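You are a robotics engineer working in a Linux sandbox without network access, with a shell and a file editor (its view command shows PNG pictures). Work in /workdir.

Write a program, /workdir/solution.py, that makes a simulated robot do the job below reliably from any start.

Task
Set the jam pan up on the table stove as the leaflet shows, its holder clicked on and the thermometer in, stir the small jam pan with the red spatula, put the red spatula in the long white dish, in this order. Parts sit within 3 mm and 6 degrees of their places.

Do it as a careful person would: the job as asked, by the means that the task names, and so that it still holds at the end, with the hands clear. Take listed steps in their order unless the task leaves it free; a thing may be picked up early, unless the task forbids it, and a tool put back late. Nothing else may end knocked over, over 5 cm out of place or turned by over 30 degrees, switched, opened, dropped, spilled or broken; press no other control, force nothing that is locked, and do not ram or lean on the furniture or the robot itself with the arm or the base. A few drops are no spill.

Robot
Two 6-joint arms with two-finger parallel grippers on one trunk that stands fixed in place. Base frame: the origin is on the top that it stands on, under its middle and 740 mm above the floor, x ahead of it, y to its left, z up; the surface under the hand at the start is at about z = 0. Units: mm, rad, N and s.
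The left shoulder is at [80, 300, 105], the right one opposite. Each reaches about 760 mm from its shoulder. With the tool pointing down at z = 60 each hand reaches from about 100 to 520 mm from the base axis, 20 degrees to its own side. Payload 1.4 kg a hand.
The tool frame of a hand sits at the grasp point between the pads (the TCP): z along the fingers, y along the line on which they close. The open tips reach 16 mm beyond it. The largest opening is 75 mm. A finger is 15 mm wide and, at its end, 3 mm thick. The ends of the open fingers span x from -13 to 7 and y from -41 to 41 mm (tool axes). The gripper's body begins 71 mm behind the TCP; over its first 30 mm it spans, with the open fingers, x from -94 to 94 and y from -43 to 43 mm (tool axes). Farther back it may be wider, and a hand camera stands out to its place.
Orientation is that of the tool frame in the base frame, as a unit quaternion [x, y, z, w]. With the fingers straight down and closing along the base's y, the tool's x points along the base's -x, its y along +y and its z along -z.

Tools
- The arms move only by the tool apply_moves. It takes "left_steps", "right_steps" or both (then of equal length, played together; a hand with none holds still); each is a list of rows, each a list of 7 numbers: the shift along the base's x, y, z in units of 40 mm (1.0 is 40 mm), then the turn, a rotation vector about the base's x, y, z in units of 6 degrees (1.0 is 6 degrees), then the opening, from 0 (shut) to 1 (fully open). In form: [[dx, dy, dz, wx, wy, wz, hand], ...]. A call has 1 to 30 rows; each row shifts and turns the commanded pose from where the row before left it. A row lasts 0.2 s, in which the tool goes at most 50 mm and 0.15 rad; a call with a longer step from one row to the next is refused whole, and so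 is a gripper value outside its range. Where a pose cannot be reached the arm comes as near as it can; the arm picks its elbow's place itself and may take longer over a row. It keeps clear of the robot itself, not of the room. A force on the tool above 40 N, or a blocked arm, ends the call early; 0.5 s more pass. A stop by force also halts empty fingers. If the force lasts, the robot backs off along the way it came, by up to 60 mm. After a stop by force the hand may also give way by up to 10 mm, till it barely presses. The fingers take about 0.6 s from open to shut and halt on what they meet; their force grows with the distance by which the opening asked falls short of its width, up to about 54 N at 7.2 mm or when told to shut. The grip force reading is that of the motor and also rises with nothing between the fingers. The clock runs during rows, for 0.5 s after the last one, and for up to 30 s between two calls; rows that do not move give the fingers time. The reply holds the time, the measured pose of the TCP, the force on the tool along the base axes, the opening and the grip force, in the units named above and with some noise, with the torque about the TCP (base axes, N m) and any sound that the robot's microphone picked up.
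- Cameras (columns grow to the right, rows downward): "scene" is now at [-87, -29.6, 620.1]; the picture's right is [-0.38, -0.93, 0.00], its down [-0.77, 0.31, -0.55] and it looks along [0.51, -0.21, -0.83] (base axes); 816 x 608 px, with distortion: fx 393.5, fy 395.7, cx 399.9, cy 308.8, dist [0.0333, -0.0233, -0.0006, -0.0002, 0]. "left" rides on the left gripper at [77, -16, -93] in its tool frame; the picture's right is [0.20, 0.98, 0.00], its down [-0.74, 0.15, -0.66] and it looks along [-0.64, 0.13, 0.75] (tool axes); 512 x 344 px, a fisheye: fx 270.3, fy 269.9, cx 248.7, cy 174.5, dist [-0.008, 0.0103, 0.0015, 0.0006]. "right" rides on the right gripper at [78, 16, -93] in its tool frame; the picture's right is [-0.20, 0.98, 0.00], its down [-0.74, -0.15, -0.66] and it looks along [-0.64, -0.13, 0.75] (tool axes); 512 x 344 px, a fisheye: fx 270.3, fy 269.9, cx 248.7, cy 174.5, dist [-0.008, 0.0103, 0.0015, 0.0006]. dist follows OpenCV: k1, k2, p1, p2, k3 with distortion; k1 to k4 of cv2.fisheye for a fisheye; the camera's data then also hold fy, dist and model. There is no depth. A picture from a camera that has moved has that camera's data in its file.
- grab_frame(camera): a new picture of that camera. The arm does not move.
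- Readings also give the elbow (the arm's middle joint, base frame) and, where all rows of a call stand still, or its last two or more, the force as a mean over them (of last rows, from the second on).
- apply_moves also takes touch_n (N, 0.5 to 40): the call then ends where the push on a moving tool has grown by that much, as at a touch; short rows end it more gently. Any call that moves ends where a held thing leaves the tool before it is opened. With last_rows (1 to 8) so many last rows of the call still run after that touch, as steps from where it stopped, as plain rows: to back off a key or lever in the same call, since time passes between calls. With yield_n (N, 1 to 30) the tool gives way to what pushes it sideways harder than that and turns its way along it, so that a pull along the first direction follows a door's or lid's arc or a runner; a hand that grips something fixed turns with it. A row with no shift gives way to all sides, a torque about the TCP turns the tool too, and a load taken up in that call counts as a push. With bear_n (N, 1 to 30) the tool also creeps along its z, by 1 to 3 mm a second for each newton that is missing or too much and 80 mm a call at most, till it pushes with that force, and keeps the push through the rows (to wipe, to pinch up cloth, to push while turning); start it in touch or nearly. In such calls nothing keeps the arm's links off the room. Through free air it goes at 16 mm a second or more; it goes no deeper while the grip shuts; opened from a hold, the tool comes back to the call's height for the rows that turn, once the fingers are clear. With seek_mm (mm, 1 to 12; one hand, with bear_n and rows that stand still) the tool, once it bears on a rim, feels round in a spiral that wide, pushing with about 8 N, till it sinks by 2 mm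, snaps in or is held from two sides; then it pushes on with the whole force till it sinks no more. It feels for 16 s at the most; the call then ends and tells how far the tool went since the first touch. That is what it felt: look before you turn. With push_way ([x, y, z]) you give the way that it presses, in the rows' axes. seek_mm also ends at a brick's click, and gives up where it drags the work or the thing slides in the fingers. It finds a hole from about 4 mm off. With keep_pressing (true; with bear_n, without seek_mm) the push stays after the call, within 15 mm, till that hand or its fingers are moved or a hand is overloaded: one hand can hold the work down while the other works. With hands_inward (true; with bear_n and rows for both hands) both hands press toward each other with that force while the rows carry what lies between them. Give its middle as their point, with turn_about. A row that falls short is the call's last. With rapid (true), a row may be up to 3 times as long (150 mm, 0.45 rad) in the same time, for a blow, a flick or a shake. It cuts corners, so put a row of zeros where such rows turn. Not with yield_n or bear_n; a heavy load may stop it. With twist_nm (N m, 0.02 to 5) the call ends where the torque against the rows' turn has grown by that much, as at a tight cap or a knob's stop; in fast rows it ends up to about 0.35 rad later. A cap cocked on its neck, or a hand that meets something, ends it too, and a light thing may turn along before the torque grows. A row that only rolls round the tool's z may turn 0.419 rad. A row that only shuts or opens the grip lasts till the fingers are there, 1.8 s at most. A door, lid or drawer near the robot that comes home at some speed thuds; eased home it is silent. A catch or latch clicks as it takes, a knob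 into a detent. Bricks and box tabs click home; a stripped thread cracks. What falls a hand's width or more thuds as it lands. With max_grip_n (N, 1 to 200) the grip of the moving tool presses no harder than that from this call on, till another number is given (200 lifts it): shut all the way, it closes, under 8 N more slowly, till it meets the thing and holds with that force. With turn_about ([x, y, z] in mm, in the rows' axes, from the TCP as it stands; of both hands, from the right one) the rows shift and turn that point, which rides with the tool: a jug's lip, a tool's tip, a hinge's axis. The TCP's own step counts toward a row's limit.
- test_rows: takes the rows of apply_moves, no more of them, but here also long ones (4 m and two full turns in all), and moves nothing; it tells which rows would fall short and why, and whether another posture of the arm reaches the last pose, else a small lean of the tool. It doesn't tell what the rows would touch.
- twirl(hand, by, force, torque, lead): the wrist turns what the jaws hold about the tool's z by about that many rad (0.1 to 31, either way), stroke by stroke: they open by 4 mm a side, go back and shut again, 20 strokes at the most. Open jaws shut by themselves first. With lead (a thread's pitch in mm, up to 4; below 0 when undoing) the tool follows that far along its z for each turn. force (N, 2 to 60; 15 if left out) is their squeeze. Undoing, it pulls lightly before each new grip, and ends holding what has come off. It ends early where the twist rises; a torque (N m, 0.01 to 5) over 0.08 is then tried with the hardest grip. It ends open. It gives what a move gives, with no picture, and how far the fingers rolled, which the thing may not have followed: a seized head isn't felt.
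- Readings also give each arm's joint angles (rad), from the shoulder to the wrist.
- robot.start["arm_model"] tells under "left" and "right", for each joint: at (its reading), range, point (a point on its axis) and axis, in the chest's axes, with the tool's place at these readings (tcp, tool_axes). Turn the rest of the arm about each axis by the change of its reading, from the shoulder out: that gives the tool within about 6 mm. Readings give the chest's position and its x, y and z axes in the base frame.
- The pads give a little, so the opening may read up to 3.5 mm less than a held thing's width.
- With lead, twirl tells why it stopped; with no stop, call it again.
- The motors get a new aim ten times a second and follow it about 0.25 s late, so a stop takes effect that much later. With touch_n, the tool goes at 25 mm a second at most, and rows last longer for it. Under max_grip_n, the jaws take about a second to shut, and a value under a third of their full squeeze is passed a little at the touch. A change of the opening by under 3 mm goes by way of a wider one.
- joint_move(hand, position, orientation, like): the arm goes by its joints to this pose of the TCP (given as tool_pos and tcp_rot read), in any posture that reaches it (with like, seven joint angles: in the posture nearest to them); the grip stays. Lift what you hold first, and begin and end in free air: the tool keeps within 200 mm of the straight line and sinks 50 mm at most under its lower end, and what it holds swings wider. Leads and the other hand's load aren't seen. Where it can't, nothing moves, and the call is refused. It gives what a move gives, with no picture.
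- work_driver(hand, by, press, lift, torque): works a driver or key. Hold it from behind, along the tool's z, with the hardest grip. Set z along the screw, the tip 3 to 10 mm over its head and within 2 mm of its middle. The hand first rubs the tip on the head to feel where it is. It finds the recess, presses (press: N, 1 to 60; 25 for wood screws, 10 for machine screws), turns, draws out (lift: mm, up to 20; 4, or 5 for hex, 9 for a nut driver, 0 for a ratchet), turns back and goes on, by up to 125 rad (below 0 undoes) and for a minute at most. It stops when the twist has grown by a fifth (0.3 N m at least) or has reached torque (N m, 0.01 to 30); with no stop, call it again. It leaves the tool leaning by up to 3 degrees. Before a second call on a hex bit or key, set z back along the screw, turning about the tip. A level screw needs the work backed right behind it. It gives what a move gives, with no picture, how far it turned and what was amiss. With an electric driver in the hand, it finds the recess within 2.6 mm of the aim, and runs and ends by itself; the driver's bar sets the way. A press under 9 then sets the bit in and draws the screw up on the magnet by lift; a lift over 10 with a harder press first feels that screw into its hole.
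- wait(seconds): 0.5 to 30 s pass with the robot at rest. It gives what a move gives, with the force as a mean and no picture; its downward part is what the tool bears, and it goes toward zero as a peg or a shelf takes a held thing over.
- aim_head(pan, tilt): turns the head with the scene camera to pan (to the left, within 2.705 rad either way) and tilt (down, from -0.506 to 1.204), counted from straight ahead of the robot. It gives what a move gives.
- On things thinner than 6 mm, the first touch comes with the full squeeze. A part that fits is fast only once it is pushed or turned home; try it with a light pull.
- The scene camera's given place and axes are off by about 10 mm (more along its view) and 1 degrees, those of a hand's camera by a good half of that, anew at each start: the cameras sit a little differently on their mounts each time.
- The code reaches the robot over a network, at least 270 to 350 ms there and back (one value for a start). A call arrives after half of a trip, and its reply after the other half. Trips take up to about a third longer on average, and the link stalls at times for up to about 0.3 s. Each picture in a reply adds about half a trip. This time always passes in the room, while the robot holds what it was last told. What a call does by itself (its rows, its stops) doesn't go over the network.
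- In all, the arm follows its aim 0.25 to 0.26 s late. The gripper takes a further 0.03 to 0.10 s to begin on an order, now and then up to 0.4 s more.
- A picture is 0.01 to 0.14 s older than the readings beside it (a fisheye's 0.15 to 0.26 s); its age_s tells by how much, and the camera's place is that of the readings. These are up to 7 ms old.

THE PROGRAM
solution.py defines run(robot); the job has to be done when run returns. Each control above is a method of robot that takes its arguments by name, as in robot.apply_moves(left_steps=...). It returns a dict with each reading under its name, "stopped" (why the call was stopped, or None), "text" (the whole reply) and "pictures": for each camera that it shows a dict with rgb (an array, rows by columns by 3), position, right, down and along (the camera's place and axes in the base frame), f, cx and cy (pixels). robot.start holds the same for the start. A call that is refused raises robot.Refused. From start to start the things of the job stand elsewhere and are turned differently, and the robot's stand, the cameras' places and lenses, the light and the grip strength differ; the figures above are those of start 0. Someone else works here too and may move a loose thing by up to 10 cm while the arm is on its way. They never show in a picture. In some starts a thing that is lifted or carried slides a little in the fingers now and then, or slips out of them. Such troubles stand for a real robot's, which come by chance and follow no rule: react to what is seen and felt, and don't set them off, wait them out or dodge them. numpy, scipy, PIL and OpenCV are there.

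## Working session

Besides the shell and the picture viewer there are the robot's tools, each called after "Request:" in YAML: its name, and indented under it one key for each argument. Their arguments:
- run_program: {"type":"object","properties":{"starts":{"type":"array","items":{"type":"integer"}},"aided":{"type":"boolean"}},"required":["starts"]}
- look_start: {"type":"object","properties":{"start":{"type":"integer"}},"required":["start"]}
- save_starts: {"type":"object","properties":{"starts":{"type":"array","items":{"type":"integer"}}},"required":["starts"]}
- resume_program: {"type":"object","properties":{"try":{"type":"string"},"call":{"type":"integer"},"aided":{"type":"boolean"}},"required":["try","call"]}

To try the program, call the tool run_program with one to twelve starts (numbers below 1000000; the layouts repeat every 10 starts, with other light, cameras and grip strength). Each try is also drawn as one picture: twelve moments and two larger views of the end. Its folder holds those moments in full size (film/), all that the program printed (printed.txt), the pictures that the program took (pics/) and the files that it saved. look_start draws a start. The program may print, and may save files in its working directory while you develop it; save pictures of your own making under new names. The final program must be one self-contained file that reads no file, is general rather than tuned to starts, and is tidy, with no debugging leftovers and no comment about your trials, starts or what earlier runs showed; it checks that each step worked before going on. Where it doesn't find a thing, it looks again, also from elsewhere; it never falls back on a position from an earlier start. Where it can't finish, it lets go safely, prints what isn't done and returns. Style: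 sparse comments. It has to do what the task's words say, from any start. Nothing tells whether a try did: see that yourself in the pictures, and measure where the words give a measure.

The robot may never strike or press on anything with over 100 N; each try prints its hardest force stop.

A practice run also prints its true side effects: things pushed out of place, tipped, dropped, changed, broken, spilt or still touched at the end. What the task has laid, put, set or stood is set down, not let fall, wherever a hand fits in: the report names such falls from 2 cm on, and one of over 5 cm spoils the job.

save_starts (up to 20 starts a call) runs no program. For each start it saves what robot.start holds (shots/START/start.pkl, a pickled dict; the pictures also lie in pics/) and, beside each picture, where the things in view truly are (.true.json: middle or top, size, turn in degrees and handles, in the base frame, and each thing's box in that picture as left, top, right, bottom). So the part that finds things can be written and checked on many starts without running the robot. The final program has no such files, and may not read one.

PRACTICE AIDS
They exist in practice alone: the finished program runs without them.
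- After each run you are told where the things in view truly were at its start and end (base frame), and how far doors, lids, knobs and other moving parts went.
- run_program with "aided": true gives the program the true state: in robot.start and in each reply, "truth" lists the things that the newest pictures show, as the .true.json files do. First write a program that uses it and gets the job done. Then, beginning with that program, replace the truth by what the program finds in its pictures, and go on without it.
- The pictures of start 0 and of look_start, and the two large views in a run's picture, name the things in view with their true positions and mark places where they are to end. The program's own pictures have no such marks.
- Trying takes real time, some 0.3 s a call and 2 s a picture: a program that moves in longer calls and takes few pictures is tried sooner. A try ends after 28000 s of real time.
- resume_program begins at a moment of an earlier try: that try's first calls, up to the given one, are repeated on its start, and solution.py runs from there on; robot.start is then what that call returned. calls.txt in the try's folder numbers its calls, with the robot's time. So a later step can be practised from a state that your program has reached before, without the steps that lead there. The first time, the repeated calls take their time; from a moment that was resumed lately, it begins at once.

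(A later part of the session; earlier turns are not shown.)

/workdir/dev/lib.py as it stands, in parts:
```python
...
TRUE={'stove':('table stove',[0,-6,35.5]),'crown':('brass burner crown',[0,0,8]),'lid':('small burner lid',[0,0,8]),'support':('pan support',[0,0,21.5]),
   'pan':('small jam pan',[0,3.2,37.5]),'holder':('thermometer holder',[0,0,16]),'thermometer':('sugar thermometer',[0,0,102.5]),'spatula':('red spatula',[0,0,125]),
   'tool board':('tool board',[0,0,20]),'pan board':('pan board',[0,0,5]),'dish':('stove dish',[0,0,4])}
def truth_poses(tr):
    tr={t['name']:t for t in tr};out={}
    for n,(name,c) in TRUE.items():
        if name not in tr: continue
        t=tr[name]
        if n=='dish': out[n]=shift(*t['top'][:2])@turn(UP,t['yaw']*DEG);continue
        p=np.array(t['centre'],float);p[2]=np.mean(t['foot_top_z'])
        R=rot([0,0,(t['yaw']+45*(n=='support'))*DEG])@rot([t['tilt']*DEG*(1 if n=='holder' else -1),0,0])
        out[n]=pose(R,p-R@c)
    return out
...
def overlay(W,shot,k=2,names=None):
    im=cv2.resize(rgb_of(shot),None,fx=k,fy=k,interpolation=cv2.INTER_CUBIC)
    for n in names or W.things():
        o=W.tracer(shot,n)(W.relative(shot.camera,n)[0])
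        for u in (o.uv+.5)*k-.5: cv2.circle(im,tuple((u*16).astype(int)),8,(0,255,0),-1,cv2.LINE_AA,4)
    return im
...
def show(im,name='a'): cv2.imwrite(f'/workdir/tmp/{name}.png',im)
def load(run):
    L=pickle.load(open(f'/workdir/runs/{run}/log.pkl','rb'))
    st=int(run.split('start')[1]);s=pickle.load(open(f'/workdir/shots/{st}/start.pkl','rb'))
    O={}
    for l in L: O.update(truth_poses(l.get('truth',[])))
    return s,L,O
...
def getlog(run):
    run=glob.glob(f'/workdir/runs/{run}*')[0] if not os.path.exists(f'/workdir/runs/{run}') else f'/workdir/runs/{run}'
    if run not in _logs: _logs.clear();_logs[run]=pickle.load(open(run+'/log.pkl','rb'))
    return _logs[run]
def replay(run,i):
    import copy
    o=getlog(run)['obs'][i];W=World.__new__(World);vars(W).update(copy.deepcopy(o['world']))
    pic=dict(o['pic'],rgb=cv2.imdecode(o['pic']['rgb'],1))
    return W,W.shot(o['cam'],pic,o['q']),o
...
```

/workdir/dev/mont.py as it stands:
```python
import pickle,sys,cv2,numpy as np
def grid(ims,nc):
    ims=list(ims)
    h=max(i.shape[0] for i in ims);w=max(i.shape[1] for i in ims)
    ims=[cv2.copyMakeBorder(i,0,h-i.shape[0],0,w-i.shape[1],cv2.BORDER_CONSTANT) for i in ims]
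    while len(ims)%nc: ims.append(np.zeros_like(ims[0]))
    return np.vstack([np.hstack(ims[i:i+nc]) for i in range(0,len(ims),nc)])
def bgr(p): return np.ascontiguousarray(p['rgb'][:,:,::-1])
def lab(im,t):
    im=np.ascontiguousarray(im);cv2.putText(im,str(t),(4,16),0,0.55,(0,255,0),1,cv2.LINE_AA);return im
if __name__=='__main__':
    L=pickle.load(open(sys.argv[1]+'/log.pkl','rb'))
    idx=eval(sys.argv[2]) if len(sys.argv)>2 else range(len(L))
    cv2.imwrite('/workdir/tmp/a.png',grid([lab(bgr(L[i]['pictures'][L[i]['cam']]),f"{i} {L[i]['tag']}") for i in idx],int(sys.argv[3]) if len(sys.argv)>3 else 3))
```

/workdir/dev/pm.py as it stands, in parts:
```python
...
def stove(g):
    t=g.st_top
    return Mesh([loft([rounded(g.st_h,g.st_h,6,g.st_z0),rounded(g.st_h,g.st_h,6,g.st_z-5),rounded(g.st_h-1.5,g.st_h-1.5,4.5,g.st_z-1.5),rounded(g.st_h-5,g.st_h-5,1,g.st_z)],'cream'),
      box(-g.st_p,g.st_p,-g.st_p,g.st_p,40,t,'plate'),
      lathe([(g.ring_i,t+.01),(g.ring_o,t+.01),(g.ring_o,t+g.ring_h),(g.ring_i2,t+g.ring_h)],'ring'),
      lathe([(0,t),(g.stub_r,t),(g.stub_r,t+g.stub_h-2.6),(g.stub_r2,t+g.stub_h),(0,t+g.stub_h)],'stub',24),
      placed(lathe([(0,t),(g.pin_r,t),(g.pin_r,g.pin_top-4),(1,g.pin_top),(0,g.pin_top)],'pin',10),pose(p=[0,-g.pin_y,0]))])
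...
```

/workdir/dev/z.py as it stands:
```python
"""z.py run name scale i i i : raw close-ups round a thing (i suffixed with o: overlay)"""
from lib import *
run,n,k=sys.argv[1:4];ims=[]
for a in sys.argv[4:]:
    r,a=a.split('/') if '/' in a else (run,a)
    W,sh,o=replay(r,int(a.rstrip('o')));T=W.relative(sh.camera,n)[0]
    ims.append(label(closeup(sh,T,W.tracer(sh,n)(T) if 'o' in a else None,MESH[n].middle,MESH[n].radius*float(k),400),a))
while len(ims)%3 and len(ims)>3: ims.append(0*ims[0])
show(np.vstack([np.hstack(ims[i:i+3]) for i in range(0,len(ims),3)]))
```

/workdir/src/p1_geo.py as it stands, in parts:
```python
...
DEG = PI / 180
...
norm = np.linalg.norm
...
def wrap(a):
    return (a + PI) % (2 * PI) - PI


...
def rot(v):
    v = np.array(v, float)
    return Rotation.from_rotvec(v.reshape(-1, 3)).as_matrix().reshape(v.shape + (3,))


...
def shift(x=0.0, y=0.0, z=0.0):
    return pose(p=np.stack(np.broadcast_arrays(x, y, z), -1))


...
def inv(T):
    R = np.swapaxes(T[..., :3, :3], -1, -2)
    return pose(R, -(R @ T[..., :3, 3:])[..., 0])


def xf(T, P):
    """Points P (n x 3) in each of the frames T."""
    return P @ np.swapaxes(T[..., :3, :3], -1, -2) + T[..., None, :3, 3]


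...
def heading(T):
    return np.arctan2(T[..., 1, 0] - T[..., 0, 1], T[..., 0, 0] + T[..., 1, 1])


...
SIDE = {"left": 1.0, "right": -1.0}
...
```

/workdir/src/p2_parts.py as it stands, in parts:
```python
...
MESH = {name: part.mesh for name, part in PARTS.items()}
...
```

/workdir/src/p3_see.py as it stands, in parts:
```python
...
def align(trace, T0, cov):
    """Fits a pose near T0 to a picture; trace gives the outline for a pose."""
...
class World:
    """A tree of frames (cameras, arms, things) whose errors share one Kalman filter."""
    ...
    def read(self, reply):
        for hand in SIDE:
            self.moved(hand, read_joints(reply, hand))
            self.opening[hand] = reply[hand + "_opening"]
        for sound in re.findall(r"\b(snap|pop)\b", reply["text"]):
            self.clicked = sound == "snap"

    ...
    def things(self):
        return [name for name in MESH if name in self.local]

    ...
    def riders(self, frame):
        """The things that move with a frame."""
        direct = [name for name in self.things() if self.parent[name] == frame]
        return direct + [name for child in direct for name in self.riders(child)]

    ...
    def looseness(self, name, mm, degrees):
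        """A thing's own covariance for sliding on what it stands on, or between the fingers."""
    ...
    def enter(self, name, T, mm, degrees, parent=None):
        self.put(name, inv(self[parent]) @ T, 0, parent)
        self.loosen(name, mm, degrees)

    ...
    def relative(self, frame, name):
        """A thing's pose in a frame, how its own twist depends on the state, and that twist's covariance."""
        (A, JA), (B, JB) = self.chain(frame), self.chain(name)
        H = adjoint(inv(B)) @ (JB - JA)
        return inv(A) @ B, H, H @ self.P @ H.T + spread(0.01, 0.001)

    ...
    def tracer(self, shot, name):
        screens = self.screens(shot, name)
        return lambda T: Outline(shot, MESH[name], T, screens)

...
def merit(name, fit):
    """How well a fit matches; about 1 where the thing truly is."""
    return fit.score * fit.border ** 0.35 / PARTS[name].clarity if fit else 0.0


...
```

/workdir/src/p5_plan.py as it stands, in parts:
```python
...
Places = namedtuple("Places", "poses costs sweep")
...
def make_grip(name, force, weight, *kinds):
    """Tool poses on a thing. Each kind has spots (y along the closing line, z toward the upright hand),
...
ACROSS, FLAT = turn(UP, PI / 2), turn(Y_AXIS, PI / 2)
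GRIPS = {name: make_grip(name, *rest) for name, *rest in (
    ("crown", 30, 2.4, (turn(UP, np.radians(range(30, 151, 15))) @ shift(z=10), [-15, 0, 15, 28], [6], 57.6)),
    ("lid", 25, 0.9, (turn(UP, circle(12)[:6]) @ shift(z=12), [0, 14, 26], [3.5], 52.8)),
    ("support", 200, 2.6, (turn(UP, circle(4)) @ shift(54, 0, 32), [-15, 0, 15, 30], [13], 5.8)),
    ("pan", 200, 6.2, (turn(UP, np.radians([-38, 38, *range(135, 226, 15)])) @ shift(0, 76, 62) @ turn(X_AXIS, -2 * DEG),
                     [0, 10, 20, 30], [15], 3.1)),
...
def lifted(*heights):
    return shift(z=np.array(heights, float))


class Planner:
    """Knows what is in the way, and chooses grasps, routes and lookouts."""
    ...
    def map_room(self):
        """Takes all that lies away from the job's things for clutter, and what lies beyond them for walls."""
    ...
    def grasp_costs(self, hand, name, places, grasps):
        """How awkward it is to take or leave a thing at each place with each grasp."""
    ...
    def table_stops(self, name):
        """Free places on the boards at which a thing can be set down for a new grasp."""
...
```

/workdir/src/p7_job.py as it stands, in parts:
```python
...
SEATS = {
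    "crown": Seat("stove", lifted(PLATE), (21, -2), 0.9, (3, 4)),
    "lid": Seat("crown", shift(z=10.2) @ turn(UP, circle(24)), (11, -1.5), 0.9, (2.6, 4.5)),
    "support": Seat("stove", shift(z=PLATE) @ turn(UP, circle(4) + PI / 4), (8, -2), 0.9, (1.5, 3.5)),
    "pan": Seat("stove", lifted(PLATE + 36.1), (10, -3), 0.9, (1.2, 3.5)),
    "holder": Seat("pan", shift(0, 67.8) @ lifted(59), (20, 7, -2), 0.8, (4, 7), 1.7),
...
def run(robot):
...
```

```bash
cd /workdir; cat > dev/w.sh <<'E'
#!/bin/bash
awk -v a=$2 -v b=$3 '$1>=a && $1<=b' /workdir/runs/$1/printed.txt | grep -E "${4:-.}" | sed 's/  */ /g; s/\[ /[/g; s/\.\([] ]\)/\1/g; s/ stove.*//; s/np.int64//; s/^\([0-9]*\) [0-9]* /\1 /; s/ op 75.0//' | cut -c1-${5:-130}
E
chmod +x dev/w.sh; dev/w.sh 019_start28 325 351; echo; dev/w.sh 019_start34 340 376 "see|PLAN|grip|TROUB"
```

```text
325 go r 11 [240 -157 376] off [-0.5 -0.7 0.6] F [1 -0 -4] op 39.4
326 go l 17 [374 -81 327] off [-1.7 -1.9 -2 ] F [1 1 -3] op 16.0
327 go r 10 [302 -176 278] off [-0.1 -0.5 -2.2] F [2 -2 3] op 30.4
328 see#135 right spatu 0.47/0.82 d1.2
329 go r 4 [324 -160 267] off [1.2 -0.4 -1.4] F [-0 -1 3] op 30.4
330 see#136 right spatu 0.48/0.68 d0.2
330 steer 2 calls [-1.4 0.4 -1.4 -0.1 -0.2 0.2]
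331 go r 3 [342 -146 258] off [0.6 -0.2 0.1] F [-1 -1 3] op 30.4
332 see#137 right spatu 0.47/0.59 d0.8
332 steer 2 calls [-0 0.1 -0.5 0 0.3 -0.2]
333 grip right (0, 200) 7.4 55.9
334 grip left (36.0,) 35.9 0.0
335 go l 5 [355 -38 343] off [0.2 0.9 4.2] F [3 -3 3] op 35.9
336 see#138 right spatu 0.45/0.30 d1.4
336 PLAN spatula ('finish', 'right', (55))
337 go l 11 [502 223 207] off [3 0.6 -0 ] F [-6 -0 -4] op 35.9
338 go r 22 [598 -511 68] off [0.3 2.9 0.4] F [1 0 1] op 7.4
339 see#139 right dish 1.00/0.60 d1.1
340 go r 2 [597 -516 50] off [-1 -1.2 -2.2] F [2 -1 2] op 7.4
341 go r 5 [600 -510 53] off [1.9 4.7 0.3] F [-5 2 1] op 7.4
342 go r 1 [599 -515 54] off [0.3 -0.9 1 ] F [2 1 0] op 7.4
343 see#140 right dish 1.01/0.59 d1.1
343 steer 4 calls [0.9 -1.3 1 -0 0.1 -0.2]
344 go r 4 [601 -514 36] off [1.9 0.9 2.1] F [0 -0 1] op 7.4
345 see#141 right dish 0.80/0.60 d1.0
346 grip right (27.4,) 27.7 0.4
347 go r 5 [563 -502 53] off [-0.2 0.2 -3.6] F [4 -1 -3] op 27.7
348 see#142 right dish 0.94/0.60 d1.4
349 go r 8 [442 -625 110] off [0.3 -2.8 1 ] F [-2 7 -1] op 74.9

340 see#140 right spatu 0.68/0.30 d25.6
340 PLAN spatula ('finish', 'right', (1))
344 see#141 left spatu -- pan 1.01/0.73 d1.8
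345 see#142 scene spatu -- pan 0.87/0.37 d0.4
346 see#143 right spatu 0.41/0.34 d2.6 pan --
350 see#144 left spatu 0.41/0.53 d31.8 pan 0.95/0.72 d0.6
351 see#145 scene spatu -- pan 0.88/0.36 d0.2
353 see#146 left spatu -- pan 1.01/0.73 d0.6
354 see#147 scene spatu -- pan 0.87/0.36 d0.1
355 see#148 right spatu -- pan --
355 TROUBLE the spatula is not where it was
356 grip right (0, 200) 19.4 53.0
357 see#149 right spatu 0.57/0.31 d78.9
358 see#150 scene spatu --
359 see#151 left spatu --
359 PLAN spatula ('finish', 'right', (1))
363 see#152 left spatu -- pan 1.02/0.81 d1.3
364 see#153 scene spatu -- pan 0.63/0.88 d0.1
365 see#154 right spatu 0.42/0.33 d8.7 pan --
369 see#155 left spatu -- pan 1.00/0.80 d0.9
370 see#156 scene spatu -- pan 0.65/0.88 d0.1
371 see#157 right spatu 0.41/0.32 d2.6 pan --
```

```bash
cd /workdir/dev; cat > y.py <<'E'
"""y.py run/i ... : whole pictures with the prior belief drawn"""
from lib import *
ims=[]
for a in sys.argv[1:]:
    if '/' in a: run,a=a.split('/')
    W,sh,o=replay(run,int(a));im=overlay(W,sh,1,(o.get('names') or list(W.things()))[:2]+W.riders('left')+W.riders('right'))
    if sh.fisheye: im=np.ascontiguousarray(im[::-1,::-1])
    else: im=np.ascontiguousarray(im[40:384,150:662])
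    ims.append(label(im,run[-2:]+'/'+a))
while len(ims)%3 and len(ims)>3: ims.append(0*ims[0])
show(np.vstack([np.hstack(ims[i:i+3]) for i in range(0,len(ims),3)]))
E
python y.py 019_start28/135 139 019_start34/139 140 141 142; ./w.sh 019_start34 325 340 "see|PLAN|grip"
```

```text
328 see#136 right spatu 0.71/0.32 d1.4
330 see#137 right spatu 0.79/0.31 d0.5
334 see#138 right spatu 0.69/0.33 d2.2
336 see#139 right spatu 0.73/0.33 d0.7
337 grip right (0, 200) 19.4 52.8
338 grip left (36.2,) 36.2 0.0
340 see#140 right spatu 0.68/0.30 d25.6
340 PLAN spatula ('finish', 'right', (1))
```

View /workdir/tmp/a.png

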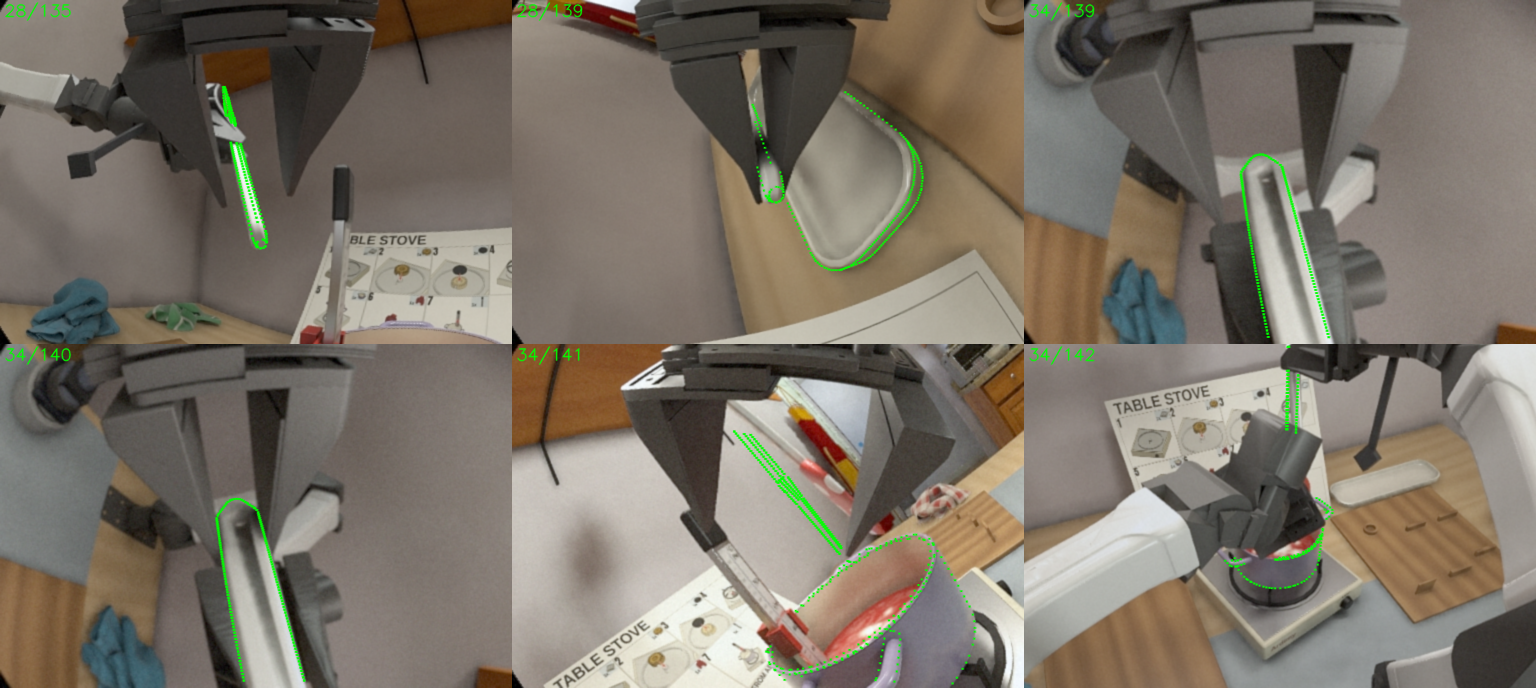

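```bash
cd /workdir/dev; cat > mv.py <<'E'
"""mv.py runprefix: true moves of things that are not held"""
from lib import *
for d in sorted(glob.glob(f'/workdir/runs/{sys.argv[1]}*')):
    run=os.path.basename(d);L=getlog(run)['obs'];out=[]
    for i in range(1,len(L)):
        a,b=({t['name']:t for t in o['truth']} for o in L[i-1:i+1])
        for n in ('stove','crown','lid','support','pan','holder','thermometer','spatula'):
            k=TRUE[n][0];ps=[o['world']['parent'].get(n) for o in L[i-1:i+1]]
            if k in a and k in b and not set(ps)&{'left','right','pan','holder'}:
                s=norm(np.subtract(a[k]['centre'],b[k]['centre']))
                if s>2.3: out.append('%s %.0f@%d#%d'%(n,s,L[i]['n'],i))
    print(run,', '.join(out[:12]))
E
python mv.py 019; ./w.sh 019_start22 198 214 "go|TEXT"; ./w.sh 019_start25 165 200 "go|see|PLAN|grip" 100; ./w.sh 019_start31 136 145
```

```text
019_start20 
019_start22 pan 7@383#165
019_start25 
019_start28 stove 93@19#9, spatula 34@350#143
019_start31 
019_start34 pan 11@381#158, support 3@487#214
198 go r 5 [297 -338 193] off [0.8 0.1 1.1] F [-2 2 -4] op 27.1
199 go r 5 [296 -338 192] off [0.1 0.2 0.1] F [-3 1 -3] op 27.1
202 go r 3 [295 -337 179] off [-0.8 1 -0.1] F [3 -2 2] op 27.1
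205 go r 2 [295 -337 173] off [-0.9 1 2.9] F [2 -0 4] op 27.1
208 go r 1 [295 -337 171] off [-0.7 -1.4 1.2] F [-3 -1 8] op 27.1
209 go r 1 [295 -338 172] off [-0.5 -1.9 1.4] F [-2 1 7] op 27.1
210 go r 1 [294 -337 171] off [-1 -1.9 0.7] F [-3 -2 11] op 27.1
211 TEXT None heard: snap
211 go r 1 [294 -337 170] off [-1.5 -1.9 -0.1] F [-1 -0 17] op 27.1
212 go r 1 [294 -338 173] off [-1.2 -1 1.3] F [3 -1 6] op 27.1
213 TEXT None heard: pop
214 go r 5 [278 -334 212] off [0.3 0.3 -0.4] F [-3 0 -4] op 47.1
165 see#70 right holde 1.00/0.92 d0.1 pan 1.10/0.76 d0.3
166 go r 3 [205 50 190] off [-0.4 -0.9 -0.3] F [2 5 3] op 27.2
167 go r 5 [206 53 189] off [0.8 1.4 -1.3] F [-2 -4 -4] op 27.2
168 go r 5 [205 51 190] off [-0.2 -0.4 -0.8] F [-2 -4 -4] op 27.2
169 see#71 left pan 1.29/0.64 d0.6 holde 0.85/0.43 d1.1
170 see#72 right pan 0.98/0.77 d0.5 holde 0.95/0.93 d0.1
171 go r 3 [204 50 178] off [-0.8 -1.4 -0.1] F [3 3 2] op 27.2
172 see#73 left pan 1.27/0.63 d0.3 holde 0.82/0.43 d0.4
173 see#74 right pan 0.87/0.76 d0.6 holde 0.72/0.83 d0.3
174 go r 2 [205 50 178] off [-0.5 -1 9.3] F [3 2 5] op 27.2
175 see#75 left pan 1.29/0.63 d0.3 holde 0.82/0.42 d0.4
176 see#76 right pan 0.85/0.76 d0.8 holde 0.63/0.82 d0.2
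177 go r 3 [204 50 189] off [-0 -0.5 -1.5] F [-3 -3 -4] op 27.2
178 go r 5 [205 50 189] off [0.8 -0.7 -1.3] F [-2 -6 -4] op 27.2
179 go r 5 [205 51 191] off [0.9 0.3 0.1] F [-2 -4 -4] op 27.2
180 go r 5 [203 50 190] off [-0.3 -0.2 -0.2] F [-2 -4 -4] op 27.2
181 see#77 left pan 1.31/0.65 d0.2 holde 0.83/0.43 d0.6
182 see#78 right pan 0.96/0.77 d1.0 holde 0.98/0.93 d0.1
183 go r 5 [204 50 192] off [-0 -0.2 0.7] F [-2 -3 -4] op 27.2
184 see#79 left pan 1.30/0.65 d0.2 holde 0.82/0.43 d0.7
185 see#80 right pan 0.96/0.79 d0.9 holde 0.95/0.93 d0.3
186 go r 5 [202 51 191] off [-1.2 0.1 -0.1] F [-2 -3 -4] op 27.2
187 go r 5 [204 50 191] off [-0.1 -0.3 -0.1] F [-3 -5 -3] op 27.2
188 see#81 left pan 1.29/0.67 d0.3 holde 0.82/0.45 d0.3
189 see#82 right pan 0.99/0.77 d0.5 holde 0.94/0.93 d0.1
190 go r 3 [204 51 179] off [0.6 -0.3 0.8] F [4 2 2] op 27.2
191 see#83 left pan 1.26/0.66 d0.2 holde 0.71/0.45 d0.4
192 see#84 right pan 0.86/0.76 d0.5 holde 0.77/0.84 d0.1
193 go r 2 [204 50 178] off [0.2 0.1 8.9] F [1 2 6] op 27.2
194 see#85 left pan 1.26/0.66 d0.3 holde 0.80/0.44 d0.2
195 see#86 right pan 0.84/0.75 d0.9 holde 0.73/0.83 d0.1
196 go r 3 [204 50 190] off [-0.3 -0.2 -0.5] F [-3 -4 -3] op 27.2
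197 go r 5 [207 53 191] off [0.7 0.3 0.6] F [-4 -3 -3] op 27.2
198 see#87 left pan 1.28/0.67 d0.1 holde 0.81/0.43 d0.3
199 see#88 right pan 1.00/0.76 d1.4 holde 0.93/0.92 d0.1
200 go r 3 [205 52 179] off [-1.3 -1.2 1 ] F [3 3 3] op 27.2
136 see#58 right holde 1.63/1.00 d0.7
136 PLAN holder ('take', 'left', (6))
137 go r 8 [261 -389 199] off [-1.4 3 -2.1] F [2 1 1] op 55.2
138 go l 14 [309 -182 85] off [2.3 -0.6 0.7] F [1 0 2] op 57.6
139 see#59 left holde 1.09/1.00 d5.3
140 go l 4 [320 -194 60] off [-1.4 -0.1 -0.6] F [-3 6 -2] op 57.6
141 see#60 left holde 0.73/1.00 d3.4
141 steer 2 calls [-0.8 -2.4 0.9 -0.2 -0.2 0 ]
142 go l 3 [330 -207 41] off [-0.4 0.7 -0.5] F [-3 8 -1] op 57.6
143 see#61 left holde --
144 see#62 scene holde --
145 see#63 right holde --
145 steer 4 calls [-0.9 -0.3 0.1 0.2 0 -0.5]
145 TROUBLE the holder is not where it was
```

```bash
cd /workdir/dev; cat > t.py <<'E'
from lib import *
run='019_start25';L=getlog(run)['obs'];out=[]
for i,o in enumerate(L):
    if o['cam']=='right' and o['world']['parent'].get('holder')=='right' and 'pan' in o.get('names',[]):
        t={t['name']:t for t in o['truth']};A,B=t['thermometer holder'],t['small jam pan']
        if A['foot_top_z'][0]>163: continue
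        W=World.__new__(World);vars(W).update(o['world'])
        dd=rot([0,0,-B['yaw']*DEG])@(np.array(A['centre'])-B['centre']);b=xf(inv(W['pan'])@W['holder'],np.array([[0,0,16.]]))[0]-[0,3.2,0]
        s='true %.1f %.1f z%d t%d y%d'%(*dd[:2],A['foot_top_z'][0],A['tilt'],wrap((A['yaw']-B['yaw'])*DEG)/DEG)
        if not out or s not in out[-1]: out.append('%d '%i+s+' bel %.1f %.1f dyaw %.1f'%(*b[:2],wrap(heading(W['pan'])-B['yaw']*DEG)/DEG))
print('\n'.join(out[:60:2]))
for r,i,n in (('019_start31',61,'holder'),('019_start34',141,'spatula'),('019_start34',144,'spatula')):
    W,sh,o=replay(r,i);T,_,S=W.relative(sh.camera,n)
    print(i,[(round(merit(n,f),2),round(f.score,2),round(f.border,2),round(f.share,2)) for f in (align(W.tracer(sh,n),T,2*S+W.looseness(n,*a)) for a in ((.7,.7),(7,5)))])
E
python t.py | sed 's/np.float[0-9]*//g'; python z.py 019_start31 holder 2 61 61o 019_start25/75o
```

```text
74 true -1.5 64.3 z158 t0 y0 bel -1.2 65.6 dyaw -0.5
84 true -0.5 65.2 z159 t0 y0 bel -0.7 65.5 dyaw -0.5
90 true 0.5 64.1 z159 t0 y0 bel 0.3 64.7 dyaw -0.6
98 true -0.5 64.2 z158 t0 y0 bel -1.4 64.1 dyaw -0.6
104 true 0.4 65.1 z159 t0 y0 bel 1.0 65.8 dyaw 0.3
127 true -0.6 64.1 z159 t0 y0 bel -0.2 64.4 dyaw 0.1
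137 true 0.4 64.1 z159 t0 y0 bel -0.0 64.2 dyaw -0.0
143 true -0.6 64.1 z158 t0 y0 bel -1.1 64.3 dyaw -0.0
168 true -0.6 64.1 z158 t0 y0 bel -0.6 64.3 dyaw -0.0
174 true -0.6 65.1 z158 t0 y0 bel -0.7 64.8 dyaw -0.2
180 true 0.4 64.1 z159 t0 y0 bel -0.1 63.5 dyaw -0.3
186 true -0.6 64.1 z158 t0 y0 bel -1.1 64.3 dyaw -0.4
197 true 0.2 64.0 z158 t1 y0 bel -0.2 64.4 dyaw 0.1
203 true -0.7 65.1 z158 t1 y0 bel -1.3 65.5 dyaw 0.0
216 true -1.1 65.0 z158 t0 y0 bel -0.6 65.4 dyaw 1.8
227 true -1.1 65.0 z158 t0 y0 bel -0.4 65.0 dyaw 1.0
61 [((0.49), (0.3), (0.23), 1.0), ((0.49), (0.3), (0.23), 1.0)]
141 [((0.35), (0.41), (0.11), 0.39), ((0.35), (0.41), (0.11), 0.39)]
144 [((0.42), (0.47), (0.13), 0.52), ((0.44), (0.49), (0.13), 0.51)]
```

View /workdir/tmp/a.png

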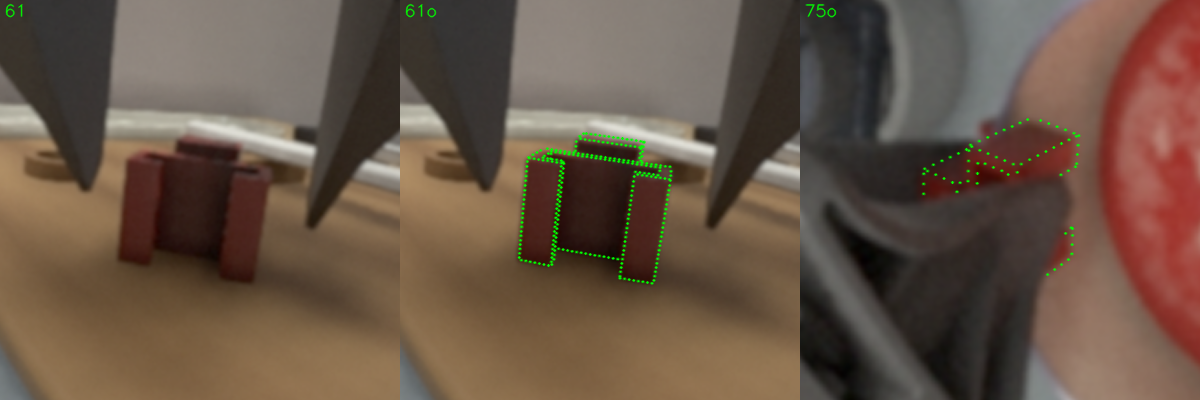

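```bash
cd /workdir/dev; sed -n '/^def finger_back/,/^def finger_balls/p;/^def finger_thick/,/^$/p' ../src/p1_geo.py | grep -v '^$' | uniq; cat > t.py <<'E'
from lib import *
GRIPS['holder']=make_grip("holder", 200, 0, ([shift(0, -5.5, 24) @ ACROSS], range(-60, 61, 10), [4], 35.8))
G=GRIPS['holder'].grasps
def nm(k): return '%d/%+.0f'%(np.sign(G[k][1,0]),np.arcsin(G[k][2,0])/DEG)
for st in range(10):
    s,L,O=load(f'007_start{st}');W=World(s);P=Planner(W)
    for n in MESH: W.enter(n,O[n],1,1)
    W.read(dict(L[0],text=''));P.map_room()
    for n,seat in SEATS.items():
        if n=='holder': break
        W.enter(n,W[seat.base]@seat.poses[0],1,1)
    goal=Places(W[seat.base]@seat.poses,0,lifted(0,seat.heights[0]+10))
    here=Places(W[n][None],0,lifted(0,30))
    print(st,goal.poses[0][:2,3].round(),end=' ')
    for h in SIDE:
        c=P.grasp_costs(h,n,goal,G).min(0);e=P.grasp_costs(h,n,P.table_stops(n),G).min(0)
        print(h,*['%s:%.1f%s'%(nm(k),c[k],'' if e[k]<9 else '!') for k in np.argsort(c)[:5] if c[k]<99],end=' ')
    print()
E
python t.py
```

```text
def finger_back(z):
    return -5.8 - 0.888 * (14.8 - z)
def finger_thickness(z):
    return np.interp(z, [-53.3, -11.8, 14.8], [24.7, 7.5, 2.7])
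def finger_balls(opening):
0 [ 256. -267.] left right 1/-40:3.2 1/-20:3.8 1/-30:4.4 
1 [255. -28.] left -1/-40:1.0 -1/-30:1.5 right 1/-60:1.4! 1/-50:1.8 1/-40:3.0 1/-20:3.2 1/-30:4.2 
2 [ 297. -341.] left right 
3 [246. -29.] left -1/-40:0.9 -1/-30:1.2 right 1/-60:1.4! 1/-50:1.7 1/-40:3.1 1/-20:3.4 1/-30:4.3 
4 [ 454. -223.] left right -1/-40:0.8 -1/-30:1.0 -1/-20:2.2 
5 [200.  53.] left right 
6 [ 458. -267.] left right -1/-40:0.8 -1/-30:1.0 -1/-20:2.1 
7 [ 335. -283.] left right 1/-50:1.8 1/-20:3.0 1/-40:3.1 1/-30:4.2 
8 [ 286. -193.] left 1/-60:1.2! 1/-50:1.8 right 
9 [ 449. -265.] left right -1/-40:0.8 -1/-30:1.0 -1/-20:2.1 
```

```bash
cd /workdir/dev; ./w.sh 019_start20 136 142 . 250; ./w.sh 019_start34 120 124 . 100; ./w.sh 019_start22 368 384 "go|TROU|grip|PLAN|see" 90; ./w.sh 019_start20 228 234 "go|TROU|grip|PLAN" 90; cat > t.py <<'E'
from lib import *
for run,ns in (('019_start20',(138,)),('019_start34',(121,127)),('019_start22',(380,))):
    L=getlog(run)['obs']
    for n in ns:
        o=min(L,key=lambda o:abs(o['n']-n));print(run,o['n'],{h:(q/DEG).round().tolist() for h,q in o['world']['q'].items()})
E
python t.py
```

```text
136 see#59 left
137 see#60 right
137 steer 4 calls [0.7 0.1 0.6 0.1 0.3 -0.3]
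138 go r 3 [360 -190 155] off [-1.8 -1 3.6] F [3 3 -1] op 4.2
139 see#61 left
140 see#62 right
141 TEXT None right hand out of reach, approached as far as the arm can: row 1 (row 1: the arm can't take that pose from this posture; short by 0.0 mm and 0.052 rad)
142 TROUBLE the right arm stopped: a pose is out of its reach
142 SEATED pan True [-0.4 1.3 0 ] [-0 -0 -0.1] TRUE [0.4 -0.2] yaw 0 tilt 1 z [91.0, 170.0]
142 STATE holder cpu 67
142 PLAN holder ('take', 'right', (2))
120 go r 5 [248 -509 86] off [-0.1 0.2 0.9] F [-1 -0 -2] op 35.4
121 see#54 right holde 1.25/1.00 d0.8
121 PLAN holder ('finish', 'right', (0))
122 go r 12 [449 -230 219] off [-0.6 0.8 0.7] F [-5 -1 -3] op 35.4
123 see#55 scene holde 0.85/0.70 d0.4 pan 0.89/0.86 d0.8
124 TEXT stopped in row 16 (left hand): the arm was blocked (arm near the other arm); the commanded 
124 TROUBLE the left arm stopped: stopped in row 16 (left hand): the arm was blocked (arm near the o
368 go r 5 [299 -338 367] off [-0.4 -0.1 0 ] F [0 1 -5] op 11.4
369 go r 5 [300 -338 366] off [0.4 0.1 -0.6] F [-0 -0 -4] op 11.4
370 see#157 left holde 0.73/0.81 d0.3 therm 0.89/0.82 d2.7
371 see#158 right holde -- therm 0.41/0.38 d0.1
372 go r 5 [301 -337 365] off [1.4 0.3 -2.1] F [1 -1 -5] op 11.4
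373 see#159 left holde 0.75/0.76 d0.1 therm 0.83/0.84 d0.1
374 see#160 right holde -- therm 0.43/0.39 d0.1
375 go r 5 [301 -337 343] off [1.1 0.4 -1.8] F [1 2 3] op 11.4
376 see#161 left holde 0.73/0.66 d0.2 therm 0.80/0.82 d0.8
377 see#162 right holde -- therm 0.46/0.39 d0.4
378 go r 9 [299 -337 278] off [-0.4 0.4 1 ] F [0 2 3] op 11.4
379 see#163 left holde 0.88/0.61 d0.3 therm 0.65/0.59 d0.7
380 see#164 right holde -- therm 0.45/0.38 d0.3
381 grip right (31.4,) 31.5 0.0
381 TROUBLE the right arm does not reach
381 PLAN spatula ('take', 'right', (14))
382 go r 12 [354 -603 90] off [2.3 -2.7 4.3] F [-3 5 -2] op 41.6
383 see#165 right spatu 0.95/0.66 d1.4
384 go r 4 [360 -606 57] off [0.2 -5.8 -0 ] F [-1 -1 2] op 41.6
228 grip left (0, 25) 11.5 21.8
229 grip right (47.2,) 47.3 0.1
230 go r 5 [404 -16 385] off [-1.6 -0.6 1.6] F [4 2 5] op 47.3
231 PLAN thermometer ('finish', 'left', (1))
232 go r 15 [428 -480 339] off [0.9 0.2 0.9] F [3 -2 4] op 47.3
233 go l 12 [257 -260 377] off [-1 -1.3 -9.9] F [-2 7 0] op 11.5
234 TROUBLE the right arm finds no free way
019_start20 137 {'left': [49.0, -10.0, 91.0, 56.0, 62.0, 63.0], 'right': [26.0, 5.0, 92.0, 71.0, 117.0, 61.0]}
019_start34 121 {'left': [30.0, 69.0, 16.0, 73.0, 27.0, 73.0], 'right': [-60.0, -11.0, 125.0, 46.0, 61.0, -52.0]}
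019_start34 128 {'left': [47.0, -13.0, 78.0, 84.0, 91.0, 24.0], 'right': [9.0, 12.0, 72.0, 68.0, 86.0, -2.0]}
019_start22 380 {'left': [57.0, 39.0, 23.0, 75.0, 63.0, 107.0], 'right': [-8.0, -56.0, 127.0, 33.0, 93.0, -2.0]}
```

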